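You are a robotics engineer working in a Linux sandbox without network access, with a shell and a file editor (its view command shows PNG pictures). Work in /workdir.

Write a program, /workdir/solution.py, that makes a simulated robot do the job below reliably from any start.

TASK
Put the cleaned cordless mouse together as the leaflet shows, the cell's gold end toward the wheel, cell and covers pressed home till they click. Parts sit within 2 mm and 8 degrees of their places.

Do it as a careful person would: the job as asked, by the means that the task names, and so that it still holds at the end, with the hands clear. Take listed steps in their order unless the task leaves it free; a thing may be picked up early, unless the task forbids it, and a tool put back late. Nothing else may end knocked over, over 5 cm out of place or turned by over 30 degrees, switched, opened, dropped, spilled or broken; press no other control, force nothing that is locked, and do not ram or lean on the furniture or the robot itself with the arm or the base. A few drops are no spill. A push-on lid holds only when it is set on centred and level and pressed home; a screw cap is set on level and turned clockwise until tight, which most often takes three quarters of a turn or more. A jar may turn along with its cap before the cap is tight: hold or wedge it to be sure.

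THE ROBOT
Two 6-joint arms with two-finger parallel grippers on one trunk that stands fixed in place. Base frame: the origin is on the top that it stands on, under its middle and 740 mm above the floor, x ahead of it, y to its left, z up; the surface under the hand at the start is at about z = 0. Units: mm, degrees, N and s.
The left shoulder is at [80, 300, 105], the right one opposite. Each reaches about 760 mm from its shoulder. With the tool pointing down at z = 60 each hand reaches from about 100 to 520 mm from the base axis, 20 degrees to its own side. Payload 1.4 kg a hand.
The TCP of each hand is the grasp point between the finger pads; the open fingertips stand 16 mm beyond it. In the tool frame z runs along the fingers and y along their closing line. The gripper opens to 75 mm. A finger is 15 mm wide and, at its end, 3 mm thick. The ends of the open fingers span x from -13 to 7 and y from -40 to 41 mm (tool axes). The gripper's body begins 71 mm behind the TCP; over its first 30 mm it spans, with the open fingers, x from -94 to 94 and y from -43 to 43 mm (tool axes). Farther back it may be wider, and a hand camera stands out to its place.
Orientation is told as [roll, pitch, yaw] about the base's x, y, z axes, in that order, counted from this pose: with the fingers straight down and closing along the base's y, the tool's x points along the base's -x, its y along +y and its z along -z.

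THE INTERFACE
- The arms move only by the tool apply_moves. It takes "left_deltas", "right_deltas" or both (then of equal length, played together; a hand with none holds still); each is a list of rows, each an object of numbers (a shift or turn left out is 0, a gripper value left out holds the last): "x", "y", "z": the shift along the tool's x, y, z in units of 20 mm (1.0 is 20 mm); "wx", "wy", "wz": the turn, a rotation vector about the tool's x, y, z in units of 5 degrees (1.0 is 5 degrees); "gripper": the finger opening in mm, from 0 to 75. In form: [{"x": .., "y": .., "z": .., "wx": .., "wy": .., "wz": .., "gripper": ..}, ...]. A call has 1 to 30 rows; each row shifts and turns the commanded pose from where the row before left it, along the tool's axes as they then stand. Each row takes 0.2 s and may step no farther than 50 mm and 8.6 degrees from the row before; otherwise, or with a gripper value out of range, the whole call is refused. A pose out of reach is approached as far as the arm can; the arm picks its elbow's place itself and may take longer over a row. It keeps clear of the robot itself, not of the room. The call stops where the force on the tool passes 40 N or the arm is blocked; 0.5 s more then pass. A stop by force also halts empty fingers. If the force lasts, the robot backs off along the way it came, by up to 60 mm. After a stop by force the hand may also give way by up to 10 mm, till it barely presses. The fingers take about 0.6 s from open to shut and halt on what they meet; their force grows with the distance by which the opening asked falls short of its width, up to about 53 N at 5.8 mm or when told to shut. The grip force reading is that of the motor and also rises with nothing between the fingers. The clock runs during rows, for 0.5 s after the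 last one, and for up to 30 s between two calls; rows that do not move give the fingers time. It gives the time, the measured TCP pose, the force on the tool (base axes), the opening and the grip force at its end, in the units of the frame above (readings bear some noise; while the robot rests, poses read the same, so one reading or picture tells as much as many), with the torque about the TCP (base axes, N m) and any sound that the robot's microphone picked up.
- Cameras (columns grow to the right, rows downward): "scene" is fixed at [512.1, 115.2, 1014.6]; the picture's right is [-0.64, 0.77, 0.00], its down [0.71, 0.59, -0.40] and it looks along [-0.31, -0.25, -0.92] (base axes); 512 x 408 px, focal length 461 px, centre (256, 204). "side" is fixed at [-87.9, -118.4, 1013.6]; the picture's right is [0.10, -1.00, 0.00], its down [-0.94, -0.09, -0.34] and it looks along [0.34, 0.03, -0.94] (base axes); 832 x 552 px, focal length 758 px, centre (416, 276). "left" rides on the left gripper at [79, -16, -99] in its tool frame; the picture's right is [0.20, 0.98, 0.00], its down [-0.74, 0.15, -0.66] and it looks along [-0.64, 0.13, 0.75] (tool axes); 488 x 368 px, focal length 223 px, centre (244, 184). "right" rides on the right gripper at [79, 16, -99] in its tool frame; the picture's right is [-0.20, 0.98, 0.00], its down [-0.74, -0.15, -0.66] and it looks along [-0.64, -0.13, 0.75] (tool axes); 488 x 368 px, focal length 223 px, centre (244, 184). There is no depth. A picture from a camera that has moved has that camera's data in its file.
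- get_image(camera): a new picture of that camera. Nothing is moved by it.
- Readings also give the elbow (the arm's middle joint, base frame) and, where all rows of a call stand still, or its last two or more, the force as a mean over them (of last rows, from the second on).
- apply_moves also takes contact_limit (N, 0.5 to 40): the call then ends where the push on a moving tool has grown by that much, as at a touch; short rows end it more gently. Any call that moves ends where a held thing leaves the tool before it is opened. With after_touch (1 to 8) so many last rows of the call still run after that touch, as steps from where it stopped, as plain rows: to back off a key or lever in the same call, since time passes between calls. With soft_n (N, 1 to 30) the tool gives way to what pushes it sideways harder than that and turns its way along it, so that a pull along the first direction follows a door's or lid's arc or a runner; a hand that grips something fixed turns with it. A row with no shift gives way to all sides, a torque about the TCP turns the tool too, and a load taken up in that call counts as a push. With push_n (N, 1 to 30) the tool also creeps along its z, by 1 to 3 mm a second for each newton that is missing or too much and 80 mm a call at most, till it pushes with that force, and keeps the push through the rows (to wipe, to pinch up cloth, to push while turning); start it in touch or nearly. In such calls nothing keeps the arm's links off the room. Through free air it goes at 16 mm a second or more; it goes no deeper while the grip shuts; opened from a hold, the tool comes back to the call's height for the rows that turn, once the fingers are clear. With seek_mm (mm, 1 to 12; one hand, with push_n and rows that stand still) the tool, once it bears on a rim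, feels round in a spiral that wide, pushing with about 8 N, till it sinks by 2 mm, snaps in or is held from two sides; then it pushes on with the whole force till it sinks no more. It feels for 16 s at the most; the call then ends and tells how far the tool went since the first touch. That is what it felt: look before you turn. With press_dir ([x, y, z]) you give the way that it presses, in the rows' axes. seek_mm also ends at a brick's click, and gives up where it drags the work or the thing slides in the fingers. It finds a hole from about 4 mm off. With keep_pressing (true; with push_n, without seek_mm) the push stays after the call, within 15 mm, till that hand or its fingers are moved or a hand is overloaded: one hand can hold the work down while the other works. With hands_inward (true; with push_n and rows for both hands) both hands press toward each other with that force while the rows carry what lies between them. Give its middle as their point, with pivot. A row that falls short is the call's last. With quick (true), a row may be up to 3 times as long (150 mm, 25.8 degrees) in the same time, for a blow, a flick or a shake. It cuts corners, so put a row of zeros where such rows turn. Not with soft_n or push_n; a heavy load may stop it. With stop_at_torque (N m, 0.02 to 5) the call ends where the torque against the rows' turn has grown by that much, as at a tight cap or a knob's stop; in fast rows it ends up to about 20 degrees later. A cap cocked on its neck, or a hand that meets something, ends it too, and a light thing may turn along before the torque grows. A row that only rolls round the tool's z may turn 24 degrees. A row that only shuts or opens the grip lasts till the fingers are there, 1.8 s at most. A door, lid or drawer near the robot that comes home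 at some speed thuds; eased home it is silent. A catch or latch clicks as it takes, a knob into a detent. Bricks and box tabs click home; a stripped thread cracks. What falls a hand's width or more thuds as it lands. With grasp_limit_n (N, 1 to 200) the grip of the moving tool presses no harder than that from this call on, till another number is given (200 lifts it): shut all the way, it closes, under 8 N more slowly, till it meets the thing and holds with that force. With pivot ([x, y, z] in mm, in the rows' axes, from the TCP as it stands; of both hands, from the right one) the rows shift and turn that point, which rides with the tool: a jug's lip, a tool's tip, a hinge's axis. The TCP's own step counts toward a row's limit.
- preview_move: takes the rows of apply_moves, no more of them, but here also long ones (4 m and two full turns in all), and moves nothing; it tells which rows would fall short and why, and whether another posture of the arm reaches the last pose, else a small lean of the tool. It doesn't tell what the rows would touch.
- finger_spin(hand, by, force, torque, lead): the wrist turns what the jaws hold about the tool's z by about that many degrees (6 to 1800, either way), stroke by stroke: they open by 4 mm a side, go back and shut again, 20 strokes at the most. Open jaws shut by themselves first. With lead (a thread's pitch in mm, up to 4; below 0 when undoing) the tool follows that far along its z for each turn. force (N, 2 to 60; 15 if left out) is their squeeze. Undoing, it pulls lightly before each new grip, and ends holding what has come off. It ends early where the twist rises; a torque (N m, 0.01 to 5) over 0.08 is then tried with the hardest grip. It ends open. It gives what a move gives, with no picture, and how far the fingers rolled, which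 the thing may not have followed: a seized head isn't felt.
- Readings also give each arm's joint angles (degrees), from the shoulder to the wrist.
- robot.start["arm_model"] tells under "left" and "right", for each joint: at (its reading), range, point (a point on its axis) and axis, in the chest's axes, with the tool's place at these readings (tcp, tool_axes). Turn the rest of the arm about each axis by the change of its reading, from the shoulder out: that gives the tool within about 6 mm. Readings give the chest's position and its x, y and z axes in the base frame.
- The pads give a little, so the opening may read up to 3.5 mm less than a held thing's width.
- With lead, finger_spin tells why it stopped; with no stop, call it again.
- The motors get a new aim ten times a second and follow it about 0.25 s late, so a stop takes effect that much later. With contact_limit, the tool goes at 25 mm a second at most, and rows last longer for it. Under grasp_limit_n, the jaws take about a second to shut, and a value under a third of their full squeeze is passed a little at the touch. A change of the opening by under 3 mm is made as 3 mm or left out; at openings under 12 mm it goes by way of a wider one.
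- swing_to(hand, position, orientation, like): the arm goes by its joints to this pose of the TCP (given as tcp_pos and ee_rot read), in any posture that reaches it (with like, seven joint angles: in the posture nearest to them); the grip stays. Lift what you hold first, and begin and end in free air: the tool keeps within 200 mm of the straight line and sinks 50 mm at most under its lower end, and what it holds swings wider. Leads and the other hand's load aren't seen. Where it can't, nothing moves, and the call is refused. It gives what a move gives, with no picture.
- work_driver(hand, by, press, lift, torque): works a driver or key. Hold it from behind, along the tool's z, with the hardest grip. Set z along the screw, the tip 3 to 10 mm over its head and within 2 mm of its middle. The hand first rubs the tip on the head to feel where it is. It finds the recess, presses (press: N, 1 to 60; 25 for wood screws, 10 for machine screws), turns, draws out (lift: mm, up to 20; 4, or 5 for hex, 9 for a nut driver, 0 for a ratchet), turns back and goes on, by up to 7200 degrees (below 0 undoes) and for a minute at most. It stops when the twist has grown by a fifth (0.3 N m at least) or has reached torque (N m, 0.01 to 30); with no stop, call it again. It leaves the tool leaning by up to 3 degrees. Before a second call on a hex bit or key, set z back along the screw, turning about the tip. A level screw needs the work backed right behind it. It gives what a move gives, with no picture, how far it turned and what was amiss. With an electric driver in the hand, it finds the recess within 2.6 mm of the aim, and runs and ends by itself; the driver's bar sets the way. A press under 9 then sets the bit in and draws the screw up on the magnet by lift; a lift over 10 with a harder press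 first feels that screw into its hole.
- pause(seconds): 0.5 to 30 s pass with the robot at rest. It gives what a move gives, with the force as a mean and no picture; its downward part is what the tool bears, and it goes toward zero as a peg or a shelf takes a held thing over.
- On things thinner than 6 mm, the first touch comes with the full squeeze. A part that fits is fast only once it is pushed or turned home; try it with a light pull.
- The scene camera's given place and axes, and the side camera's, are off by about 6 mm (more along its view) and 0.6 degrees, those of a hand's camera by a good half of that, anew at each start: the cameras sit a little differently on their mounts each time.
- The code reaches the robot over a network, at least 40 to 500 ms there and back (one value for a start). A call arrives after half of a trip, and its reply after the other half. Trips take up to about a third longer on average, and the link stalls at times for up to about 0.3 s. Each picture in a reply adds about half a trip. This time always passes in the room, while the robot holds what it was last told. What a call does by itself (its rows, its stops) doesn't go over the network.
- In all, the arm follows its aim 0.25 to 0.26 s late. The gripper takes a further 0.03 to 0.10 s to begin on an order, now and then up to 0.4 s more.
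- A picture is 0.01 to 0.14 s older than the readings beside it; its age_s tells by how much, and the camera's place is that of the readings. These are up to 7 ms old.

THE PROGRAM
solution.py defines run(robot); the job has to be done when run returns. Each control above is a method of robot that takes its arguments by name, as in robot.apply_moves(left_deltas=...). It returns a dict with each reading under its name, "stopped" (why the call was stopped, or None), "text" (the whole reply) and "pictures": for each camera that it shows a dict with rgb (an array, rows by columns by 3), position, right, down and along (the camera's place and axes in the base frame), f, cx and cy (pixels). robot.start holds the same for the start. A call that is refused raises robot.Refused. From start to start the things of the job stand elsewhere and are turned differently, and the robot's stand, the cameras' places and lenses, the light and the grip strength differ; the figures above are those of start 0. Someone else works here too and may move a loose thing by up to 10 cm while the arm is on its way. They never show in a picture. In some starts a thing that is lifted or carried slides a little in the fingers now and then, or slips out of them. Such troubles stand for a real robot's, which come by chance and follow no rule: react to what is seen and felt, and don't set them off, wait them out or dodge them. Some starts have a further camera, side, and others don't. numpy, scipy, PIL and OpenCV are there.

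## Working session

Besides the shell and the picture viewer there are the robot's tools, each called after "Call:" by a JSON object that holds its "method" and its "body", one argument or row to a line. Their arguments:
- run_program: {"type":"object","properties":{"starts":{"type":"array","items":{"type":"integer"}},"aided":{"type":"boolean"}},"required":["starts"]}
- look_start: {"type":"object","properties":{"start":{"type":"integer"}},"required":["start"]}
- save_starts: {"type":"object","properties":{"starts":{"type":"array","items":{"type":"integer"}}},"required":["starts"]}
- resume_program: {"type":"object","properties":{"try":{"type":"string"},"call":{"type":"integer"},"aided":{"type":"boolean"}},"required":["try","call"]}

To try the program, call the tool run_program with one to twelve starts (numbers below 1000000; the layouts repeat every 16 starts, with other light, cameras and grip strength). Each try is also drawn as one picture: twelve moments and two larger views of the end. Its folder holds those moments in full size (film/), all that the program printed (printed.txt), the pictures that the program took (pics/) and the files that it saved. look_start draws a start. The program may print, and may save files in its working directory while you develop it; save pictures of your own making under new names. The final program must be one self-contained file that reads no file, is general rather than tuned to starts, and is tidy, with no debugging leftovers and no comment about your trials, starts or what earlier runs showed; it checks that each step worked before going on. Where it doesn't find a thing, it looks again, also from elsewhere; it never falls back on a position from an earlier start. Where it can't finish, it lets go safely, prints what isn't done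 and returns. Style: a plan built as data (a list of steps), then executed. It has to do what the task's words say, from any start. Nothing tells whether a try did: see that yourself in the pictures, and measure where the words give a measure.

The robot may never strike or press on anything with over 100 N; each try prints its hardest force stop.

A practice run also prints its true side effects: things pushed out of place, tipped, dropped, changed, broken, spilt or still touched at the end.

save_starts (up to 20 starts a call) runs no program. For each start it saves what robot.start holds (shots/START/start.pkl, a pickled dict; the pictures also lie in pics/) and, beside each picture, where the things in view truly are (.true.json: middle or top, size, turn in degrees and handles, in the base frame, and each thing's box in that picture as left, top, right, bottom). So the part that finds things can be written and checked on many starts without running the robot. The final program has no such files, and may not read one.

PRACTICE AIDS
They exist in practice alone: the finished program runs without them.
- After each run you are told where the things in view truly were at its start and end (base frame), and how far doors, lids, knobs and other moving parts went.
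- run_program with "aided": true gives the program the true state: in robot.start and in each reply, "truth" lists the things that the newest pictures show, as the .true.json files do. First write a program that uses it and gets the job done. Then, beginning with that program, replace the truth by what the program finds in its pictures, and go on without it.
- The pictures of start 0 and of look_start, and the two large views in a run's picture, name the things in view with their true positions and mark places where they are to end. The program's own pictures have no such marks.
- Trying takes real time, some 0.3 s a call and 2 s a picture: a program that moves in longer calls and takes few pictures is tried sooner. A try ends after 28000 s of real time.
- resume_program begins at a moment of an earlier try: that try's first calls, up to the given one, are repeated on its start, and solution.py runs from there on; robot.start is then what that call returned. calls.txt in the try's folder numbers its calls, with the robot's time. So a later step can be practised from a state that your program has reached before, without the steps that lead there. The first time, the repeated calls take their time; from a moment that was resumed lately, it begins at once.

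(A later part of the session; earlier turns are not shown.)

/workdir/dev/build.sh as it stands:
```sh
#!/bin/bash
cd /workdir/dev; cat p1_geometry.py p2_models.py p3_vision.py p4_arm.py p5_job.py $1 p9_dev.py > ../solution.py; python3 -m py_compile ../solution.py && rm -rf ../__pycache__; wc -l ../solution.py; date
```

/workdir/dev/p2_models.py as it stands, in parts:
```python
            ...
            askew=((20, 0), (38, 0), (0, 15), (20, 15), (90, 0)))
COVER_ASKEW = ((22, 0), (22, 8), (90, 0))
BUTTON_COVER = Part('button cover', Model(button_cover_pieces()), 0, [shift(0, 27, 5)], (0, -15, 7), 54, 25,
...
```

```bash
cd /workdir/dev; sed -n 441,880p p5_job.py
```

```text
    # ---- choosing grips

    def ways(self, part):
        turns = [(0, 0)] + [pair for slant, lean in part.askew for pair in itertools.product({slant, -slant}, {lean, -lean})]
        return [Way(*way, *pair) for way in itertools.product(self.arms, (1, -1), PITCHES) for pair in turns if pair[0] > -90]

    def things_but(self, *names):
        """Boxes round the other things on the table."""
        return [Body(self.parts[name].bounds, place) for name, place in self.places.items() if name not in names]

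    def efforts(self, part, places, ways, in_mouse=False, force=0):
        """For each way to hold a part, the effort of holding it at the easiest of these places."""
        things = self.things_but(part.name, in_mouse and MOUSE.name)
        return {way: self.blame[part.name, way] + self.blame[part.name, way.arm, way.side]
                + min(self.effort(way.arm, place @ part.hold(way), part.opening(way), things, force) for place in places)
                for way in ways}

    def picking(self, part, force=0):
        """For each way to hold a part, the effort of taking it so."""
        efforts = self.efforts(part, [self.locate(part.name)], self.ways(part), part.name in self.inside, force)
        return {way: efforts[way] + abs(way.pitch) / 3 + min(way.pitch, 0) ** 2 / 50 + 1.2 * abs(way.lean)
                + abs(way.slant - squared(way).slant) ** 1.5 / 5.5 + abs(squared(way).slant) / 3 for way in efforts}

    def placing(self, part, mouse):
        """For each way to hold a part, the effort of fitting it so into a mouse that lies there."""
        least, best, most = part.pitches
        pitches = {way: pitch_of(part.seats[0] @ part.hold(way)) for way in self.ways(part) if not (way.slant or way.lean)}
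        ways = [way for way in pitches if least < pitches[way] < most]
        efforts = self.efforts(part, [mouse @ seat for seat in part.seats], ways, True, force_for(part))
        return {way: efforts[way] + min(abs(pitches[way] - best) * 1.3, 30) + max(0, -part.view * way.side) for way in ways}

    def turning(self, part):
        """For each way to hold an upset part, the effort of laying it down so in its next lie."""
        pitches = {way: abs(pitch_of(inverse(part.onward[1]) @ part.hold(way))) for way in self.ways(part)}
        least = max(min(pitches.values()), 30)
        return {way: 6 * max(0, pitch - least) for way, pitch in pitches.items() if pitch < least + 16}

    def free_places(self, part, yaws):
        """Poses on the free table between the arms, the roomiest first, with a cost for each."""
        rim = np.vstack([part.rim, part.rim / 2, (0, 0, 0)])
        tree, spots = cKDTree(np.vstack([self.taken_but_for(part), (0, 0)])), []
        for x, y, yaw in itertools.product(range(170, 360, 20), range(-200, 201, 20), yaws):
            place = flat(x, y, part.rest, yaw)
            room = tree.query(apply(place, rim)[:, :2])[0].min()
            if room > 18:
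                spots.append((2 * max(0, 42 - room) + length(place[:2, 3] - (230, 0)) / 10, place))
        return by_cost(spots)

    def taken_but_for(self, part):
        """The points of the table that are taken by other things than this part."""
        if part.name not in self.places:
            return self.taken
        return self.taken[length(self.taken - self.places[part.name][:2, 3]) > 1.4 * part.radius + 18]

    # ---- taking up and setting down

    def go_to(self, part, costs):
        """Takes a hand over a part, for the cheapest way to hold it that the robot allows. Gives that way."""
        place = self.locate(part.name)
        for way in sorted((way for way in costs if costs[way] < np.inf), key=costs.get)[:20]:
            opening = part.opening(way) - 7 * (part.name in self.inside)
            if abs(way.arm.opening - opening) > 3:
                way.arm.fingers(opening)
            self.trying = (part.name, way)
            if self.travel(way.arm, place @ part.hold(way), HOVER + 10):
                note('go to', part.name, way.arm.side, *way[1:], costs[way])
                return way
        self.places.pop(part.name, None)
        self.misses[part.name] += 1
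        raise Trouble(f'no hand reaches the {part.name}')

    def home_in(self, part, way, stages):
        """Steers the hand by its camera to heights over its hold on a part, each within a tolerance.
        Gives the part's pose, or None if it turns out that the hold has to be chosen anew."""
        arm, (thing, lie) = way.arm, self.carrier(part)
        body = self.spot(arm, thing)
        if body is None:
            self.taken = np.zeros((0, 2))
            return None
        if not arm.reaches(levelled(body.pose) @ lie @ part.hold(way)):
            self.shun()
            return None
        for height, tolerance in stages:
            floor = -np.inf
            for attempt in range(5):
                goal = shift(z=height) @ levelled(body.pose) @ lie @ part.hold(way)
                raised = max(0, floor - goal[2, 3])
                goal = shift(z=raised) @ goal
                misses = abs(gap(arm.tool, goal)) / tolerance
                note('near', gap(arm.tool, goal))
                if attempt and misses.max() < 1.2 + 0.25 * attempt:
                    break
                floor = max(floor, arm.settle(goal, tolerance))
                body = self.track(arm, thing, body)
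            if raised > 9 or misses.max() > 3:
                arm.rise(HOVER)
                raise Trouble(f'the fingers do not get to the {part.name}')
        return levelled(body.pose) @ lie

    def take(self, part, costs):
        """Takes a part up in the cheapest way that the robot allows. Gives that way, or None if it has to
        be chosen anew."""
        way = self.go_to(part, costs)
        arm, grip, lift = way.arm, part.hold(way), self.lifts[way.arm, part.name]
        place = self.home_in(part, way, [(part.top - part.grip[2] + 8, (2.5, 2.5, 4, 3, 3, 3)),
                                         (lift, (1.3, 1.3, 1.1, 2.5, 2.5, 2.5))])
        if place is None:
            return None
        offset = (inverse(place) @ arm.tool @ inverse(grip))[:3, 3]
        arm.fingers(0, part.squeeze)
        width = part.span(squared(way))
        note('gripped', arm.opening, arm.skew)
        if not width - 4.5 < arm.opening < width + 2.5 + abs(way.slant - squared(way).slant) / 6:
            self.lifts[arm, part.name] += 2.5 if arm.opening > width else -2.5
            arm.fingers(max(arm.opening + 4, part.opening(way)))
            arm.rise(HOVER)
            if part.name in self.inside:
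                self.lies_inside(part.name, None)
            raise Trouble(f'the grip on the {part.name} failed')
        self.taken = self.taken_but_for(part)
        self.places.pop(part.name, None)
        arm.held, arm.width, arm.grip = part, width, part.hold(squared(way))
        closing = arm.grip[:3, 1]
        arm.in_hand = inverse(arm.grip) @ shift(*(offset @ closing) * closing - offset)
        if part.name in self.inside:
            tipped = untwist(inverse(self.carrier(part)[1]) @ self.inside[part.name])[3]
            arm.in_hand = arm.in_hand @ turn(x=tipped * (part.spin != 0))
            self.draw_out(arm, place @ inverse(self.carrier(part)[1]))
        arm.rise(HOVER - 15)
        self.check_grip(arm)
        return way

    def draw_out(self, arm, mouse):
        """Lifts a part a little out of the mouse, which lies at that pose; puts it back if the mouse comes along."""
        name, lie, before = arm.held.name, self.inside[arm.held.name], arm.tool
        self.lies_inside(name, None)
        arm.rise(15)
        shot = arm.look()
        body = Body(self.mouse.model, shift(z=7) @ mouse, np.array([4, 4, 8, 3, 3, 3]))
        shot.slide(body, 12)
        shot.fit([body])
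        stays, comes = (length(gap(at, body.pose)[:3]) for at in (mouse, arm.tool @ inverse(before) @ mouse))
        note('draw out', stays, comes, body.fit, shot=shot, bodies=[body])
        if comes < 0.7 * stays:
            arm.lower(shift(z=-4) @ before)
            self.let_go(arm)
            self.lies_inside(name, lie)
            raise Trouble(f'the {name} sticks in the mouse')

    @staticmethod
    def let_go(arm):
        part, arm.held = arm.held, None
        arm.fingers(min(75, max(arm.opening, arm.width) + part.slack))
        arm.rise(HOVER - 5)

    @staticmethod
    def landing(arm, most):
        """The tool's poses, in the frame of the held part as it is to lie, when that first touches the
        table and when it lies flat. If the hand would have to tip by more than the given angle for
        that, the part's lower end is drawn along the table till it has swung round in the fingers."""
        grip = inverse(arm.in_hand)
        rest = pitch_of(grip) - np.clip(pitch_of(grip), -most, most)
        end = grip @ PADS @ turn(y=-rest) @ inverse(PADS)
        points = arm.held.model.points
        heights = apply(end @ arm.in_hand, points)[:, 2]
        depth = points[:, 2].min() - heights.min() if rest else 0
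        along = np.cross(grip[:3, 1], (0, 0, 1))
        along *= np.sign(along @ (points[heights.argmin()] - (grip @ PADS)[:3, 3]))
        return shift(*depth * (1.5 * along + (0, 0, 1))) @ end, end

    def hover(self, arm, places):
        """Takes the held part over the best of these places. Gives that, and the tool's poses for the landing."""
        things, opening = self.things_but(), arm.opening + arm.held.slack
        pitch, options = abs(pitch_of(inverse(arm.in_hand))), []
        for most in [40] + [angle for angle in (32, 22, 10) if angle < pitch]:
            holds, extra = self.landing(arm, most), 1.5 * max(0, pitch - most)
            options += [(cost + extra, (place, *(place @ hold for hold in holds))) for cost, place in places]

        def effort(option):
            first, last = option[1:]
            least = self.effort(arm, last, opening, things)
            return least if least == np.inf or np.allclose(first, last) else max(least, self.effort(arm, first, opening))

        for _, option in cheapest(options, effort, 6):
            if self.travel(arm, option[1], 25):
                return option
        raise Trouble(f'there is no place for the {arm.held.name}')

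    def set_down(self, arm, places):
        """Puts what the hand holds on the table, at one of these places, each given with its cost."""
        part = arm.held
        for _ in range(3):
            place, first, last = self.hover(arm, places)
            before = arm.in_hand
            self.feel(arm)
            if within(gap(before, arm.in_hand), 6, 6, 9):
                break
        note('set down', part.name, place, gap(last, first)[:3], pitch_of(last))
        self.wary |= not np.allclose(first, last)
        arm.land([shift(z=12) @ first, first, last, shift(z=-6) @ last])
        self.places[part.name] = place
        self.surveyed.discard(part.name)
        self.taken = np.vstack([self.taken, apply(place, part.model.points)[:, :2]])
        self.let_go(arm)

    def move(self, part, places):
        """Lays a part at one of these places, each given with its cost, unless it turns out not to lie
        where it was seen. Gives whether it did."""
        def laying(way):
            square = squared(way)
            best = cheapest(places, lambda place: self.efforts(part, [place], [square])[square])
            return best[0][0] - places[0][0] if best else np.inf

        picking = by_cost((effort, way) for way, effort in self.picking(part).items())
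        costs = {way: effort + 10 * REGRIP for effort, way in picking}
        way = self.take(part, {**costs, **{way: cost for cost, way in cheapest(picking[:20], laying, 5)}})
        if way:
            self.set_down(way.arm, places)
        return way is not None

    def turn_over(self, arm):
        """Puts the upset part that a hand holds down in its next lie."""
        part, lie = arm.held.onward
        arm.held, arm.in_hand, self.parts[part.name] = part, arm.in_hand @ lie, part
        self.set_down(arm, self.room_for(part, range(0, 360, 30)))

    def bring(self, name):
        """Takes a part with a grip in which it can be fitted, laying it otherwise first if need be."""
        for _ in range(9):
            self.locate(name)
            part = self.parts[name]
            placing = self.turning(part) if part.onward else self.placing(part, self.locate(MOUSE.name))
            picking, best = self.picking(part), min(placing, key=placing.get)
            costs = {way: picking[way] + placing[way] + 2 * way.arm.parked for way in placing}
            worth = REGRIP * (2 if part.onward else 1) + self.blame[name, best.arm, best.side]
            note('bring', name, min(costs.values()), placing[best])
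            if placing[best] > 1.5 * REGRIP and name not in self.inside and self.set_out(MOUSE.name):
                continue
            if min(costs.values()) > placing[best] + worth:
                self.move(part, by_cost((cost + 2 * min(self.efforts(part, [place], [best])[best], REGRIP), place)
                                        for cost, place in self.room_for(part, range(0, 360, 30))[:240]))
                continue
            way = self.take(part, costs)
            if way and part.onward:
                self.turn_over(way.arm)
            elif way:
                return way
        raise Trouble(f'there is no grip in which the {name} can be fitted')

    def room_for(self, part, yaws):
        """The free places for a part; the scene is looked at first if something has been moved."""
        if not len(self.taken):
            self.survey()
        return self.free_places(part, yaws)

    # ---- putting a part in

    def carry(self, way):
        """Takes the held part over its seat. Gives the mouse's body and the seat."""
        arm, part = way.arm, way.arm.held
        for _ in range(4):
            place = self.locate(MOUSE.name)
            goals = [place @ seat @ inverse(arm.in_hand) for seat in part.seats]
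            efforts = [self.effort(arm, goal, arm.opening, force=force_for(part)) for goal in goals]
            best = np.argmin(efforts)
            if efforts[best] > 1.5 * REGRIP or not self.travel(arm, goals[best]):
                raise Trouble(f'the {part.name} needs another grip')
            mouse = self.spot(arm, self.mouse)
            if mouse:
                self.check_grip(arm, mouse)
                return mouse, part.seats[best]
            self.taken = np.zeros((0, 2))
        raise Trouble('the mouse does not lie still')

    @staticmethod
    def held_in(arm, mouse):
        """The held part's pose in the shell."""
        return inverse(mouse.pose) @ arm.tool @ arm.in_hand

    def insert(self, arm, mouse, seat, nudge):
        """Lowers the held part into its seat, station by station, and presses it if it is one that
        clicks. Gives the mouse's body and whether the part may be let go."""
        part = arm.held
        for number, (offset, height, tolerance) in enumerate(part.way_in):
            if number:
                arm.rise(height - gap(seat, self.held_in(arm, mouse))[2])
                mouse = self.watch(arm, mouse)
            for attempt in range(7):
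                caught = number and attempt and gap(seat, self.held_in(arm, mouse))[2] > height + 2.5
                along = nudge + (part.way_in[number - 1][0] if caught else offset)
                goal = levelled(mouse.pose) @ shift(0, along, height) @ seat
                off = gap(arm.tool @ arm.in_hand, goal)
                note('station', height, off)
                if (attempt or number) and within(off, tolerance * (1 + attempt / 8), 2.5, 2.5):
                    break
                arm.settle(goal @ inverse(arm.in_hand), (0.55 * tolerance, 0.55 * tolerance, 1.5, 1.2, 1.2, 0.9))
                mouse = self.watch(arm, mouse)
            if not within(off, tolerance + 2, 6, 6):
                return mouse, False
        arm.lower(shift(*off[:2], off[2] - height - 4) @ arm.tool)
        if not self.clicked():
            mouse = self.watch(arm, mouse, touching=True)
            off = gap(seat, self.held_in(arm, mouse))
            note('down', off)
            if not (within(off, 3.2, 6, 8) if part.clicks else within(off, 2.5, 3.5, 6)):
                return mouse, False
        for force in FORCES[:2] if part.clicks else ():
            if not self.clicked():
                arm.lean(force)
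                note('leaned', force, self.clicked())
        return mouse, True

    def put_in(self, name):
        """Fetches a part, lets it go in its seat and looks how it lies there."""
        way = self.bring(name)
        arm, part = way.arm, way.arm.held
        mouse, seat = self.carry(way)
        for nudge in NUDGES:
            mouse, home = self.insert(arm, mouse, seat, nudge)
            lie = self.held_in(arm, mouse)
            if home:
                self.let_go(arm)
                return self.examine(arm, part, mouse.pose, [seat, lie])
            arm.rise(max(8, part.way_in[0][1] + 4 - gap(seat, lie)[2]))
            mouse = self.watch(arm, mouse)
            self.check_grip(arm, mouse)
        raise Trouble(f'the {name} does not go home')

    def press(self, name):
        """Presses on top of a part that lies in its seat, with the fingertips."""
        part = self.parts[name]
        top = replace(part, grip=(0, part.grip[1] / 3, part.top), askew=())
        way = self.go_to(top, {way: effort + abs(way.pitch) for way, effort in self.picking(top, FORCES[-1]).items()})
        arm = way.arm
        arm.fingers(part.thumb, 15)
        place = self.home_in(top, way, [(9, (0.9, 0.9, 2, 2, 2, 4))])
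        if place is None:
            return
        arm.lower(shift(z=-16) @ arm.tool)
        for force in (*FORCES, FORCES[-1] + 5):
            if not self.clicked():
                arm.lean(force)
        note('pressed', self.clicked())
        arm.rise(HOVER - 15)
        if not self.clicked():
            self.vain_presses += 1
            self.examine(arm, part, place @ inverse(self.carrier(part)[1]), [self.inside[name], *part.seats])

    # ---- the steps

    def set_out(self, name):
        """Lays the mouse where the hands can work on it, unless it lies well enough. Gives whether it did."""
        def awkwardness(place):
            return sum(min(40, max(self.effort(arm, place @ shift(0, y, 14) @ MOUSE.hold(Way(arm, side)), 60, force=20)
                                   for y in (-18, 34))) for arm in self.arms for side in (1, -1))

        def toil(place):
            return sum(min(effort + min(picking[way], REGRIP) for way, effort in self.placing(part, place).items())
                       for part, picking in pickings.items())

        for _ in range(4):
            present = self.locate(name)
            pickings = {part: self.picking(part) for part in self.parts.values()
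                        if part.name in self.places and part is not self.mouse}
            spots = self.room_for(self.mouse, range(45, 136, 15))[:70]
            spots = by_cost(((cost + awkwardness(place)) / 2, place) for cost, place in spots)
            spots = [(cost, place @ turn(z=yaw)) for cost, place in spots for yaw in (0, 180)]
            best = by_cost((cost + toil(place), place) for cost, place in spots[:6])
            note('set out', toil(present), best[:2])
            if not best or toil(present) < best[0][0] + REGRIP / 2:
                return False
            if self.move(self.mouse, best + [(cost + best[-1][0], place) for cost, place in spots[6:]]):
                return True
        raise Trouble('the mouse does not lie still')

    def fit(self, name):
        """Puts a part into its seat in the mouse, and presses it home if it is one that clicks."""
        if not self.clicked():
            self.locate(name)
            if not self.seated(name) or self.vain_presses > 1:
                self.vain_presses = 0
                self.put_in(name)
        if self.parts[name].clicks and self.seated(name) and not self.clicked():
            self.press(name)
        part = self.parts[name]
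        if not (self.clicked() if part.clicks else self.seated(name)):
            raise Trouble(f'the {name} is not home')
        lie = self.inside.get(name, np.eye(4))
        self.lies_inside(name, min(part.seats, key=lambda seat: length(gap(seat, lie))))

    def free_hands(self):
        """Puts down whatever a hand holds, on the free table near it."""
        for arm in self.arms:
            if arm.held:
                part, here = arm.held, levelled(arm.tool @ arm.in_hand)
                self.survey()
                spots = self.free_places(part, yaw_of(here) + np.arange(0, 360, 30))
                self.set_down(arm, [(cost + length(gap(here, place)) / 10, place) for cost, place in spots])

    def withdraw(self, _):
        """Takes both arms well clear of the mouse."""
        for arm in self.arms:
            self.park(arm)

    def carry_out(self, step, name):
        """Tries a step of the plan until it has worked. Gives None, or what went wrong last."""
        self.begin_step(name)
        for _ in range(ATTEMPTS):
            try:
                self.free_hands()
                step(self, name)
                return None
            except (Trouble, self.robot.Refused) as trouble:
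                note('TROUBLE', trouble)
                self.shun()
                self.wary, reason = True, str(trouble)
        return reason


PLAN = [('lay the shell within easy reach', Bench.set_out, 'mouse'),
        ('seat the board on its pins', Bench.fit, 'board'),
        ('drop the wheel into its forks', Bench.fit, 'wheel'),
        ('press the cell in, gold end toward the wheel', Bench.fit, 'cell'),
        ('press the button cover on', Bench.fit, 'button cover'),
        ('press the palm cover on', Bench.fit, 'palm cover')]


def run(robot):
    bench = Bench(robot)
    for number, (_, step, name) in enumerate(PLAN):
        reason = bench.carry_out(step, name)
        if reason and step is not Bench.set_out:
            print(f'Gave up: {reason}. Not done:', '; '.join(words for words, _, _ in PLAN[number:]))
            break
    reason = bench.carry_out(Bench.withdraw, None)
    if reason:
        print(f'The hands are not clear: {reason}.')
```

```bash
cd /workdir/dev; sed -i 's/^COVER_ASKEW = ((22, 0), (22, 8), (90, 0))/COVER_ASKEW = ((22, 0), (22, 8))/' p2_models.py && grep -n "^COVER_ASKEW" p2_models.py && mkdir -p v31 && cp p*.py v31/ && ./build.sh; cat brief.sh flow.sh
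```

```text
243:COVER_ASKEW = ((22, 0), (22, 8))
1974 ../solution.py
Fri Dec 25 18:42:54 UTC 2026
#!/bin/bash
# brief.sh RUNGLOB : key lines of the notes
for d in /workdir/runs/$1; do echo "== $(basename $d)"; grep -E "^[0-9]+ (TROUBLE|CRASH|go to|set down|leaned|pressed|rummag|search|draw|DEV|cpu)" $d/notes.txt | sed -E 's/ tilt 0.0//; s/go to //; s/button cover/BC/g; s/palm cover/PC/g; s/ right / R /; s/ left / L /; s/\.[0-9]+//g; s/TROUBLE/!!/; s/leaned //; s/ True/+/; s/ False/-/' | tr '\n' '|'; echo; done
#!/bin/bash
# flow.sh RUNGLOB [max]: compact story of a run
for d in /workdir/runs/$1; do echo "== $(basename $d)"; grep -E "^[0-9]+ (TROUBLE|CRASH|go to|set down|DEV|spot|leaned|pressed|rummaged|search|draw)" $d/notes.txt | sed -E 's/button cover/BC/; s/palm cover/PC/; s/ tilt [0-9.]+//; s/go to //; s/ right / R /; s/ left / L /; s/spot [a-zA-Z]+ ([0-9]+) 0\.([0-9]+) [0-9.]+/see\1 \2/; s/\.[0-9]+//g; s/TROUBLE/!!/; s/leaned //; s/ True/+/; s/ False/-/; s/ yaw//; s/ \[0 0 0\]//; s/the [a-z]+ arm was stopped \(stopped in row [0-9]+ \([a-z]+ hand\): //; s/; the commanded.*//' | cut -c1-110 | head -${2:-70} | tr '\n' '|'; echo; done
```

Call:
{"method": "run_program", "body": {
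  "starts": [154,155,146,156,157,144,145,147,148,150,151,152]
}}

```text
start 154: the program ran to its end; ended at 498 s after 255 calls; force stops 0; side effects: none; picture: runs/032_start154/film.png
truly, at the start (base frame, mm): mouse bottom shell middle [149.0, -34.0, 10.0], turned -164.0 degrees; mouse board middle [354.0, 133.0, 8.0], turned 162.0 degrees; mouse wheel middle [301.0, 23.0, 12.0], turned 137.0 degrees; penlight cell middle [139.0, 321.0, 7.0], turned 174.0 degrees; button cover middle [81.0, 135.0, 14.0], turned -135.0 degrees; palm cover middle [245.0, -75.0, 15.0], turned -160.0 degrees; wheel holder middle [318.0, 205.0, 5.0], turned -90.0 degrees; cell rest middle [268.0, 280.0, 3.0], turned -90.0 degrees; leaflet middle [575.0, 33.0, 133.0], turned -87.0 degrees; scorched cell middle [279.0, 685.0, 13.0], turned -90.0 degrees; spare cell rest middle [278.0, 685.0, 3.0], turned -90.0 degrees
truly, at the end (base frame, mm): mouse bottom shell middle [208.0, 40.0, 10.0], turned 105.0 degrees; mouse board middle [186.0, 35.0, 13.0], turned 104.0 degrees; mouse wheel middle [183.0, 34.0, 19.0], turned 105.0 degrees; penlight cell middle [228.0, 45.0, 14.0], turned 105.0 degrees; button cover middle [181.0, 33.0, 20.0], turned 105.0 degrees; palm cover middle [234.0, 47.0, 20.0], turned 105.0 degrees; scorched cell middle [279.0, 685.0, 13.0], turned -90.0 degrees; spare cell rest middle [278.0, 685.0, 3.0], turned -90.0 degrees; cell rest middle [268.0, 280.0, 3.0], turned -90.0 degrees; wheel holder middle [318.0, 205.0, 5.0], turned -90.0 degrees; pack cover middle [278.0, 900.0, 20.0], turned -90.0 degrees; battery pack shell middle [278.0, 900.0, 16.0], turned -90.0 degrees

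start 155: the program ran to its end; ended at 493 s after 264 calls; force stops 0; side effects: none; picture: runs/032_start155/film.png
truly, at the start (base frame, mm): mouse bottom shell middle [189.0, -41.0, 10.0], turned -84.0 degrees; mouse board middle [120.0, -230.0, 8.0], turned -122.0 degrees; mouse wheel middle [216.0, -214.0, 12.0], turned -62.0 degrees; penlight cell middle [338.0, 15.0, 7.0], turned -51.0 degrees; button cover middle [327.0, -147.0, 14.0], turned -126.0 degrees; palm cover middle [167.0, -375.0, 15.0], turned -140.0 degrees; cell rest middle [218.0, 130.0, 3.0], turned -90.0 degrees; wheel holder middle [268.0, 55.0, 5.0], turned -90.0 degrees; leaflet middle [535.0, -33.0, 133.0], turned -79.0 degrees
truly, at the end (base frame, mm): mouse bottom shell middle [194.0, -38.0, 10.0], turned -82.0 degrees; mouse board middle [216.0, -36.0, 13.0], turned -83.0 degrees; mouse wheel middle [220.0, -36.0, 19.0], turned -81.0 degrees; penlight cell middle [174.0, -41.0, 13.0], turned -82.0 degrees; button cover middle [221.0, -35.0, 20.0], turned -83.0 degrees; palm cover middle [167.0, -42.0, 20.0], turned -82.0 degrees; scorched cell middle [229.0, 535.0, 13.0], turned -90.0 degrees; spare cell rest middle [228.0, 535.0, 3.0], turned -90.0 degrees; cell rest middle [218.0, 130.0, 3.0], turned -90.0 degrees

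start 146: the program ran to its end; ended at 929 s after 470 calls; force stops 0; side effects: none; picture: runs/032_start146/film.png
truly, at the start (base frame, mm): mouse bottom shell middle [354.0, -154.0, 10.0], turned -46.0 degrees; mouse board middle [162.0, 19.0, 8.0], turned -104.0 degrees; mouse wheel middle [189.0, 176.0, 12.0], turned 12.0 degrees; penlight cell middle [49.0, -79.0, 7.0], turned 7.0 degrees; button cover middle [314.0, -258.0, 14.0], turned -168.0 degrees; palm cover middle [171.0, -345.0, 15.0], turned -121.0 degrees; leaflet middle [567.0, -209.0, 133.0], turned -91.0 degrees; scorched cell middle [279.0, 485.0, 13.0], turned -90.0 degrees; spare cell rest middle [278.0, 485.0, 3.0], turned -90.0 degrees; cell rest middle [268.0, 80.0, 3.0], turned -90.0 degrees; wheel holder middle [318.0, 5.0, 5.0], turned -90.0 degrees; pack cover middle [278.0, 700.0, 20.0], turned -90.0 degrees; battery pack shell middle [278.0, 700.0, 16.0], turned -90.0 degrees; leaflet middle [587.0, 700.0, 133.0], turned -90.0 degrees
truly, at the end (base frame, mm): mouse bottom shell middle [209.0, -62.0, 10.0], turned -63.0 degrees; mouse board middle [228.0, -51.0, 13.0], turned -62.0 degrees; mouse wheel middle [232.0, -50.0, 19.0], turned 118.0 degrees; penlight cell middle [190.0, -71.0, 13.0], turned -64.0 degrees; button cover middle [233.0, -49.0, 20.0], turned -63.0 degrees; palm cover middle [185.0, -74.0, 20.0], turned -62.0 degrees; scorched cell middle [279.0, 485.0, 13.0], turned -90.0 degrees; spare cell rest middle [278.0, 485.0, 3.0], turned -90.0 degrees; pack cover middle [278.0, 700.0, 20.0], turned -90.0 degrees; battery pack shell middle [278.0, 700.0, 16.0], turned -90.0 degrees

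start 156: the program ran to its end; ended at 820 s after 424 calls; force stops 0; side effects: none; picture: runs/032_start156/film.png
truly, at the start (base frame, mm): mouse bottom shell middle [158.0, 21.0, 10.0], turned -129.0 degrees; mouse board middle [187.0, 141.0, 8.0], turned -171.0 degrees; mouse wheel middle [248.0, 134.0, 12.0], turned 124.0 degrees; penlight cell middle [162.0, 260.0, 7.0], turned -97.0 degrees; button cover middle [333.0, 106.0, 14.0], turned 156.0 degrees; palm cover middle [61.0, -121.0, 15.0], turned -156.0 degrees; wheel holder middle [268.0, 255.0, 5.0], turned -90.0 degrees; cell rest middle [218.0, 330.0, 3.0], turned -90.0 degrees; leaflet middle [499.0, 14.0, 133.0], turned -94.0 degrees
truly, at the end (base frame, mm): mouse bottom shell middle [203.0, 3.0, 10.0], turned -94.0 degrees; mouse board middle [225.0, 1.0, 13.0], turned -94.0 degrees; mouse wheel middle [229.0, 1.0, 19.0], turned -94.0 degrees; penlight cell middle [182.0, 4.0, 14.0], turned -98.0 degrees; button cover middle [230.0, 1.0, 20.0], turned -94.0 degrees; palm cover middle [176.0, 5.0, 20.0], turned -94.0 degrees; cell rest middle [218.0, 330.0, 3.0], turned -90.0 degrees; wheel holder middle [268.0, 255.0, 5.0], turned -90.0 degrees

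start 157: the program ran to its end; ended at 1012 s after 522 calls; force stops 0; side effects: none; picture: runs/032_start157/film.png
truly, at the start (base frame, mm): mouse bottom shell middle [255.0, -35.0, 10.0], turned -25.0 degrees; mouse board middle [341.0, -147.0, 8.0], turned 43.0 degrees; mouse wheel middle [348.0, 104.0, 12.0], turned 159.0 degrees; penlight cell middle [215.0, 322.0, 7.0], turned -58.0 degrees; button cover middle [127.0, -182.0, 14.0], turned -8.0 degrees; palm cover middle [291.0, -232.0, 15.0], turned -136.0 degrees; wheel holder middle [268.0, 155.0, 5.0], turned -90.0 degrees; cell rest middle [218.0, 230.0, 3.0], turned -90.0 degrees; leaflet middle [525.0, 37.0, 133.0], turned -96.0 degrees; scorched cell middle [229.0, 635.0, 13.0], turned -90.0 degrees; spare cell rest middle [228.0, 635.0, 3.0], turned -90.0 degrees
truly, at the end (base frame, mm): mouse bottom shell middle [217.0, -7.0, 10.0], turned 91.0 degrees; mouse board middle [195.0, -7.0, 13.0], turned 91.0 degrees; mouse wheel middle [191.0, -8.0, 19.0], turned 92.0 degrees; penlight cell middle [238.0, -7.0, 13.0], turned 91.0 degrees; button cover middle [190.0, -8.0, 20.0], turned 92.0 degrees; palm cover middle [244.0, -7.0, 20.0], turned 93.0 degrees; scorched cell middle [229.0, 635.0, 13.0], turned -90.0 degrees; spare cell rest middle [228.0, 635.0, 3.0], turned -90.0 degrees; cell rest middle [218.0, 230.0, 3.0], turned -90.0 degrees; pack cover middle [228.0, 850.0, 20.0], turned -90.0 degrees; battery pack shell middle [228.0, 850.0, 16.0], turned -90.0 degrees; wheel holder middle [268.0, 155.0, 5.0], turned -90.0 degrees

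start 144: the program ran to its end; ended at 1512 s after 638 calls; force stops 0; side effects: none; picture: runs/032_start144/film.png
truly, at the start (base frame, mm): mouse bottom shell middle [265.0, 178.0, 10.0], turned -116.0 degrees; mouse board middle [192.0, -316.0, 8.0], turned -93.0 degrees; mouse wheel middle [285.0, -147.0, 12.0], turned 2.0 degrees; penlight cell middle [198.0, -60.0, 7.0], turned -169.0 degrees; button cover middle [237.0, -216.0, 14.0], turned 116.0 degrees; palm cover middle [274.0, -318.0, 15.0], turned 163.0 degrees; leaflet middle [570.0, -262.0, 133.0], turned -87.0 degrees; scorched cell middle [279.0, 485.0, 13.0], turned -90.0 degrees; spare cell rest middle [278.0, 485.0, 3.0], turned -90.0 degrees; cell rest middle [268.0, 80.0, 3.0], turned -90.0 degrees; wheel holder middle [318.0, 5.0, 5.0], turned -90.0 degrees; pack cover middle [278.0, 700.0, 20.0], turned -90.0 degrees; battery pack shell middle [278.0, 700.0, 16.0], turned -90.0 degrees; leaflet middle [587.0, 700.0, 133.0], turned -90.0 degrees
truly, at the end (base frame, mm): mouse bottom shell middle [173.0, 110.0, 10.0], turned 134.0 degrees; mouse board middle [157.0, 94.0, 13.0], turned 134.0 degrees; mouse wheel middle [159.0, 97.0, 19.0], turned -46.0 degrees; penlight cell middle [188.0, 124.0, 14.0], turned -46.0 degrees; button cover middle [157.0, 94.0, 23.0], turned 134.0 degrees; palm cover middle [274.0, -318.0, 15.0], turned 163.0 degrees; scorched cell middle [279.0, 485.0, 13.0], turned -90.0 degrees; spare cell rest middle [278.0, 485.0, 3.0], turned -90.0 degrees; pack cover middle [278.0, 700.0, 20.0], turned -90.0 degrees; battery pack shell middle [278.0, 700.0, 16.0], turned -90.0 degrees
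Gave up: the button cover is not home. Not done: press the button cover on; press the palm cover on

start 145: the program ran to its end; ended at 554 s after 255 calls; force stops 0; side effects: none; picture: runs/032_start145/film.png
truly, at the start (base frame, mm): mouse bottom shell middle [414.0, 114.0, 10.0], turned 15.0 degrees; mouse board middle [235.0, 119.0, 8.0], turned -179.0 degrees; mouse wheel middle [265.0, -25.0, 12.0], turned 175.0 degrees; penlight cell middle [231.0, 351.0, 7.0], turned -73.0 degrees; button cover middle [376.0, -58.0, 14.0], turned 5.0 degrees; palm cover middle [173.0, -168.0, 15.0], turned -126.0 degrees; wheel holder middle [318.0, 205.0, 5.0], turned -90.0 degrees; cell rest middle [268.0, 280.0, 3.0], turned -90.0 degrees; leaflet middle [606.0, 52.0, 133.0], turned -94.0 degrees; scorched cell middle [279.0, 685.0, 13.0], turned -90.0 degrees; spare cell rest middle [278.0, 685.0, 3.0], turned -90.0 degrees
truly, at the end (base frame, mm): mouse bottom shell middle [197.0, 23.0, 10.0], turned -75.0 degrees; mouse board middle [218.0, 28.0, 13.0], turned -75.0 degrees; mouse wheel middle [221.0, 28.0, 19.0], turned 104.0 degrees; penlight cell middle [177.0, 18.0, 14.0], turned -75.0 degrees; button cover middle [223.0, 30.0, 20.0], turned -76.0 degrees; palm cover middle [170.0, 16.0, 20.0], turned -75.0 degrees; scorched cell middle [279.0, 685.0, 13.0], turned -90.0 degrees; spare cell rest middle [278.0, 685.0, 3.0], turned -90.0 degrees; cell rest middle [268.0, 280.0, 3.0], turned -90.0 degrees; wheel holder middle [318.0, 205.0, 5.0], turned -90.0 degrees; pack cover middle [278.0, 900.0, 20.0], turned -90.0 degrees; battery pack shell middle [278.0, 900.0, 16.0], turned -90.0 degrees

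start 147: the program ran to its end; ended at 539 s after 264 calls; force stops 0; side effects: none; picture: runs/032_start147/film.png
truly, at the start (base frame, mm): mouse bottom shell middle [278.0, 72.0, 10.0], turned -178.0 degrees; mouse board middle [208.0, -94.0, 8.0], turned 15.0 degrees; mouse wheel middle [166.0, 41.0, 12.0], turned 65.0 degrees; penlight cell middle [383.0, 21.0, 7.0], turned -104.0 degrees; button cover middle [357.0, -104.0, 14.0], turned -161.0 degrees; palm cover middle [285.0, -233.0, 15.0], turned 48.0 degrees; wheel holder middle [318.0, 205.0, 5.0], turned -90.0 degrees; cell rest middle [268.0, 280.0, 3.0], turned -90.0 degrees; leaflet middle [596.0, 17.0, 133.0], turned -96.0 degrees; scorched cell middle [279.0, 685.0, 13.0], turned -90.0 degrees; spare cell rest middle [278.0, 685.0, 3.0], turned -90.0 degrees
truly, at the end (base frame, mm): mouse bottom shell middle [267.0, 12.0, 10.0], turned 50.0 degrees; mouse board middle [250.0, 26.0, 13.0], turned 50.0 degrees; mouse wheel middle [247.0, 29.0, 19.0], turned 50.0 degrees; penlight cell middle [282.0, -1.0, 13.0], turned 49.0 degrees; button cover middle [246.0, 30.0, 20.0], turned 49.0 degrees; palm cover middle [287.0, -5.0, 20.0], turned 49.0 degrees; scorched cell middle [279.0, 685.0, 13.0], turned -90.0 degrees; spare cell rest middle [278.0, 685.0, 3.0], turned -90.0 degrees; cell rest middle [268.0, 280.0, 3.0], turned -90.0 degrees; wheel holder middle [318.0, 205.0, 5.0], turned -90.0 degrees

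start 148: the program ran to its end; ended at 572 s after 253 calls; force stops 0; side effects: none; picture: runs/032_start148/film.png
truly, at the start (base frame, mm): mouse bottom shell middle [232.0, -50.0, 10.0], turned 178.0 degrees; mouse board middle [167.0, 295.0, 8.0], turned 85.0 degrees; mouse wheel middle [191.0, 83.0, 12.0], turned 69.0 degrees; penlight cell middle [321.0, 42.0, 7.0], turned -95.0 degrees; button cover middle [332.0, -63.0, 14.0], turned 149.0 degrees; palm cover middle [280.0, -232.0, 15.0], turned -111.0 degrees; wheel holder middle [318.0, 205.0, 5.0], turned -90.0 degrees; cell rest middle [268.0, 280.0, 3.0], turned -90.0 degrees; leaflet middle [550.0, -4.0, 133.0], turned -98.0 degrees
truly, at the end (base frame, mm): mouse bottom shell middle [231.0, -51.0, 10.0], turned 178.0 degrees; mouse board middle [230.0, -72.0, 13.0], turned 178.0 degrees; mouse wheel middle [230.0, -77.0, 19.0], turned 178.0 degrees; penlight cell middle [232.0, -30.0, 13.0], turned 177.0 degrees; button cover middle [230.0, -78.0, 20.0], turned 179.0 degrees; palm cover middle [232.0, -23.0, 20.0], turned 178.0 degrees; cell rest middle [268.0, 280.0, 3.0], turned -90.0 degrees; wheel holder middle [318.0, 205.0, 5.0], turned -90.0 degrees; pack cover middle [278.0, 900.0, 20.0], turned -90.0 degrees; battery pack shell middle [278.0, 900.0, 16.0], turned -90.0 degrees

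start 150: the program ran to its end; ended at 573 s after 290 calls; force stops 0; side effects: none; picture: runs/032_start150/film.png
truly, at the start (base frame, mm): mouse bottom shell middle [370.0, 165.0, 10.0], turned 8.0 degrees; mouse board middle [123.0, 96.0, 8.0], turned -6.0 degrees; mouse wheel middle [272.0, -113.0, 12.0], turned -92.0 degrees; penlight cell middle [289.0, 78.0, 7.0], turned -71.0 degrees; button cover middle [131.0, -97.0, 14.0], turned 95.0 degrees; palm cover middle [290.0, -215.0, 15.0], turned -53.0 degrees; wheel holder middle [268.0, 155.0, 5.0], turned -90.0 degrees; cell rest middle [218.0, 230.0, 3.0], turned -90.0 degrees; leaflet middle [539.0, -46.0, 133.0], turned -87.0 degrees
truly, at the end (base frame, mm): mouse bottom shell middle [372.0, 160.0, 10.0], turned 8.0 degrees; mouse board middle [370.0, 182.0, 13.0], turned 5.0 degrees; mouse wheel middle [370.0, 186.0, 19.0], turned -172.0 degrees; penlight cell middle [375.0, 140.0, 13.0], turned -172.0 degrees; button cover middle [369.0, 187.0, 20.0], turned 8.0 degrees; palm cover middle [376.0, 134.0, 20.0], turned 8.0 degrees; cell rest middle [218.0, 230.0, 3.0], turned -90.0 degrees; wheel holder middle [268.0, 155.0, 5.0], turned -90.0 degrees

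start 151: the program ran to its end; ended at 538 s after 273 calls; force stops 0; side effects: none; picture: runs/032_start151/film.png
truly, at the start (base frame, mm): mouse bottom shell middle [205.0, -246.0, 10.0], turned 57.0 degrees; mouse board middle [188.0, 162.0, 8.0], turned -103.0 degrees; mouse wheel middle [192.0, -40.0, 12.0], turned 97.0 degrees; penlight cell middle [280.0, 48.0, 7.0], turned 66.0 degrees; button cover middle [114.0, 6.0, 14.0], turned -133.0 degrees; palm cover middle [368.0, 0.0, 15.0], turned 179.0 degrees; wheel holder middle [268.0, 205.0, 5.0], turned -90.0 degrees; cell rest middle [218.0, 280.0, 3.0], turned -90.0 degrees; leaflet middle [557.0, 70.0, 133.0], turned -91.0 degrees
truly, at the end (base frame, mm): mouse bottom shell middle [291.0, -99.0, 10.0], turned 47.0 degrees; mouse board middle [274.0, -85.0, 13.0], turned 48.0 degrees; mouse wheel middle [271.0, -82.0, 19.0], turned 47.0 degrees; penlight cell middle [306.0, -113.0, 13.0], turned 46.0 degrees; button cover middle [271.0, -81.0, 20.0], turned 48.0 degrees; palm cover middle [310.0, -118.0, 20.0], turned 49.0 degrees; cell rest middle [218.0, 280.0, 3.0], turned -90.0 degrees; wheel holder middle [268.0, 205.0, 5.0], turned -90.0 degrees

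start 152: the program ran to its end; ended at 892 s after 348 calls; force stops 0; side effects: none; picture: runs/032_start152/film.png
truly, at the start (base frame, mm): mouse bottom shell middle [204.0, -49.0, 10.0], turned 173.0 degrees; mouse board middle [461.0, 182.0, 8.0], turned 124.0 degrees; mouse wheel middle [323.0, 61.0, 12.0], turned -102.0 degrees; penlight cell middle [374.0, 159.0, 7.0], turned 10.0 degrees; button cover middle [168.0, 212.0, 14.0], turned -113.0 degrees; palm cover middle [308.0, -151.0, 15.0], turned 135.0 degrees; cell rest middle [268.0, 230.0, 3.0], turned -90.0 degrees; wheel holder middle [318.0, 155.0, 5.0], turned -90.0 degrees; leaflet middle [599.0, 23.0, 133.0], turned -91.0 degrees; scorched cell middle [279.0, 635.0, 13.0], turned -90.0 degrees; spare cell rest middle [278.0, 635.0, 3.0], turned -90.0 degrees
truly, at the end (base frame, mm): mouse bottom shell middle [216.0, -6.0, 10.0], turned 91.0 degrees; mouse board middle [195.0, -6.0, 13.0], turned 91.0 degrees; mouse wheel middle [191.0, -6.0, 19.0], turned -88.0 degrees; penlight cell middle [237.0, -5.0, 14.0], turned 90.0 degrees; button cover middle [189.0, -6.0, 20.0], turned 91.0 degrees; palm cover middle [243.0, -5.0, 20.0], turned 92.0 degrees; scorched cell middle [279.0, 635.0, 13.0], turned -90.0 degrees; spare cell rest middle [278.0, 635.0, 3.0], turned -90.0 degrees; cell rest middle [268.0, 230.0, 3.0], turned -90.0 degrees; pack cover middle [278.0, 850.0, 20.0], turned -90.0 degrees; battery pack shell middle [278.0, 850.0, 16.0], turned -90.0 degrees
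```

```bash
cd /workdir/dev; ./flow.sh '032_start144' 120; grep -nE "examine|down |station|TROUBLE" ../runs/032_start144/notes.txt | cut -c1-220 | head -70
```

```text
== 032_start144
9 mouse L -1 -19 0 0 18|10 see18 88 <258 186 -6 -114>|23 !! the mouse slipped|30 mouse L -1 0 0 0 10|31 see18 84 <266 181 3 -115>|43 set down mouse <170 140 0 135> -0|57 board R -1 0 -18 -14 37|58 see16 83 <190 -323 2 -92>|72 set down board <190 40 0 -60> -0|87 board L -1 10 0 0 5|88 see16 85 <192 53 3 -59>|100 see18 82 <175 141 3 134>|125 wheel R -1 -10 0 0 52|126 see12 76 <287 -149 17 2>|139 see21 84 <164 125 10 133>|159 cell L -1 0 0 0 44|160 see7 71 <208 -45 -1 -169>|175 see30 76 <171 141 0 135>|210 9-|213 17-|216 !! the cell is not home|219 cell L 1 19 0 0 6|220 see30 75 <168 126 7 134>|228 draw out 1 15 0|230 !! the cell has slid in the fingers|238 !! the cell slipped|244 cell L 1 10 0 0 32|245 see7 91 <317 114 13 112>|259 see30 80 <170 127 4 133>|276 BC R 1 0 0 0 0|277 see29 82 <238 -220 -0 116>|290 set down BC <230 0 0 180> -0|305 BC L -1 0 0 0 2|306 see29 82 <234 15 2 -179>|317 see30 79 <174 140 1 132>|331 9-|334 17-|340 BC L 1 0 0 0 0|342 see32 81 <168 133 3 133>|362 pressed-|364 !! the BC is not home|368 BC L -1 0 0 0 0|369 see32 81 <175 137 2 133>|377 draw out 0 15 0|382 see30 80 <178 137 2 133>|393 9-|396 17-|401 BC L -1 0 0 0 0|403 see32 81 <174 138 0 133>|421 pressed-|423 !! the BC is not home|427 BC L 1 0 0 0 15|429 see32 81 <171 130 2 133>|448 pressed-|450 !! the BC is not home|454 BC L -1 -10 0 0 28|455 see33 79 <174 133 0 133>|464 draw out 1 14 0|469 see30 79 <178 132 1 134>|486 9-|489 17-|494 BC L -1 0 0 0 15|496 see32 82 <178 133 0 134>|514 pressed-|516 !! the BC is not home|520 BC L 1 10 0 0 23|522 see32 82 <174 123 3 134>|540 pressed-|542 !! the BC is not home|546 BC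 L -1 -10 0 0 38|547 see33 81 <179 129 0 134>|555 draw out 0 13 0|560 see30 79 <181 130 0 134>|571 9-|574 17-|579 BC L -1 -10 0 0 25|581 see32 81 <178 130 -0 135>|600 pressed-|602 !! the BC is not home|609 BC R 1 -10 0 0 27|611 see32 79 <174 112 10 134>|633 pressed-|635 !! the BC is not home|
20:23 TROUBLE the mouse slipped
34:43 set down mouse <170.0 140.0 0.0 yaw 135.0 tilt 0.0> [0.0 0.0 0.0] -0.02
47:72 set down board <190.0 40.0 0.0 yaw -60.0 tilt 0.0> [0.0 0.0 0.0] -0.92
61:101 station 21 [2.9 0.9 -21.1 -0.8 -0.7 -0.1]
63:103 station 21 [0.2 -0.3 -0.4 0.0 -0.6 -0.0]
65:105 station 10.50 [1.3 1.5 0.4 0.3 -1.1 0.0]
67:110 station 10.50 [-0.8 -0.0 0.7 0.1 -0.4 -0.8]
69:112 station 10.50 [0.4 0.3 1.0 0.3 -0.9 -0.9]
71:115 down [0.3 -0.0 1.0 0.8 -0.3 0.8]
72:118 examine board (0.77 0.77) ([0.4 -0.2 0.5 -0.2 0.2 0.1]) 0.92 0.81
86:140 station 18.50 [-10.8 -21.3 -29.7 0.3 2.3 -1.2]
88:147 station 18.50 [0.1 -0.1 -0.2 0.8 0.3 -0.2]
90:150 down [0.4 1.5 1.0 0.3 0.9 0.7]
91:153 examine wheel (0.72 0.74) ([0.5 1.5 1.3 -2.2 0.6 -179.8] [0.5 1.5 1.3 0.4 1.4 0.2]) 0.88 0.66
107:176 station 17 [2.1 18.9 -29.2 -1.5 1.4 1.0]
109:179 station 17 [-2.4 -2.7 -2.4 2.6 -0.6 0.5]
111:187 station 17 [0.0 0.7 0.9 2.8 0.3 0.7]
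113:188 station 17 [-0.1 0.7 0.9 3.5 -0.2 0.3]
115:192 station 17 [-0.5 0.4 0.7 3.5 0.3 1.0]
117:200 station 17 [-0.5 0.1 -0.4 3.5 1.0 0.7]
119:204 station 17 [0.8 0.7 1.9 0.2 -0.5 -0.1]
121:207 down [0.0 0.8 0.6 -4.4 -0.5 -0.0]
124:216 examine cell (0.69 0.74) ([-0.7 3.6 -1.4 -5.6 -0.5 0.6]) 0.69 0.67
125:216 TROUBLE the cell is not home
138:230 TROUBLE the cell has slid in the fingers
139:238 TROUBLE the cell slipped
154:260 station 17 [-0.5 1.4 -22.5 -0.5 -2.6 -1.5]
156:265 station 17 [-0.1 0.2 -2.2 0.1 0.8 -1.1]
157:270 examine cell (0.82 0.82) ([-0.2 -1.0 -0.4 -2.8 -0.0 0.1]) 0.83 0.65
170:290 set down button cover <230.0 0.0 0.0 yaw 180.0 tilt 0.0> [0.0 0.0 0.0] -0.83
184:318 station 26 [6.9 13.6 -37.8 -0.3 -0.1 0.2]
186:323 station 26 [-0.1 -0.2 0.4 -0.0 0.1 0.3]
188:325 station 9 [-0.3 0.0 0.6 -0.5 -0.2 0.3]
190:328 down [-0.0 -2.2 2.9 4.5 -0.2 -0.7]
193:337 examine button cover (0.74 0.80) ([0.2 -2.1 1.9 7.4 -0.0 -0.4]) 0.71 0.78
202:364 examine button cover (0.77 0.69) ([0.2 -3.4 1.5 6.6 0.3 -0.3]) 0.75 0.77
203:364 TROUBLE the button cover is not home
218:383 station 26 [0.8 0.8 -38.9 0.3 -1.4 0.3]
220:385 station 26 [-0.5 0.2 0.4 0.3 -0.6 -0.2]
222:387 station 9 [-0.5 -0.0 -0.1 0.5 -0.6 -0.2]
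224:390 down [0.0 -2.1 2.6 4.5 -0.1 0.0]
227:399 examine button cover (0.73 0.79) ([0.1 -2.2 1.9 7.9 -0.0 0.1]) 0.72 0.78
234:423 examine button cover (0.75 0.71) ([0.0 -2.6 2.4 7.4 0.1 0.1]) 0.72 0.73
235:423 TROUBLE the button cover is not home
244:450 examine button cover (0.76 0.64) ([0.1 -3.3 2.3 6.9 0.5 0.1]) 0.74 0.75
245:450 TROUBLE the button cover is not home
260:470 station 26 [4.2 -0.6 -39.4 0.1 -0.6 0.3]
262:474 station 26 [0.6 0.6 -0.7 0.1 0.0 0.1]
264:476 station 9 [0.3 0.8 -0.2 0.1 0.1 0.1]
266:480 station 9 [-0.5 0.1 -0.1 -0.1 0.4 -0.3]
268:483 down [-0.1 -1.9 2.3 5.2 0.2 0.9]
271:492 examine button cover (0.77 0.80) ([0.2 -2.2 2.3 7.6 0.3 0.3]) 0.70 0.77
278:516 examine button cover (0.77 0.72) ([0.2 -2.4 2.3 7.4 0.4 0.2]) 0.74 0.75
279:516 TROUBLE the button cover is not home
286:542 examine button cover (0.77 0.68) ([0.0 -3.2 2.4 6.4 0.5 0.4]) 0.70 0.78
287:542 TROUBLE the button cover is not home
302:561 station 26 [1.0 1.2 -40.3 -0.5 -1.0 0.0]
304:563 station 26 [-0.2 0.7 0.7 0.2 -0.0 -0.2]
306:565 station 9 [-0.1 -0.1 -0.7 0.4 0.0 -0.2]
308:568 down [0.1 -2.0 2.5 4.6 0.6 -0.1]
311:577 examine button cover (0.76 0.80) ([0.2 -2.2 2.1 7.5 -0.0 -0.1]) 0.70 0.77
318:602 examine button cover (0.76 0.72) ([0.1 -2.3 2.4 7.8 0.2 -0.2]) 0.70 0.73
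319:602 TROUBLE the button cover is not home
328:635 examine button cover (0.72 0.65) ([-0.1 -3.2 2.3 7.0 0.5 0.1]) 0.73 0.71
329:635 TROUBLE the button cover is not home
```

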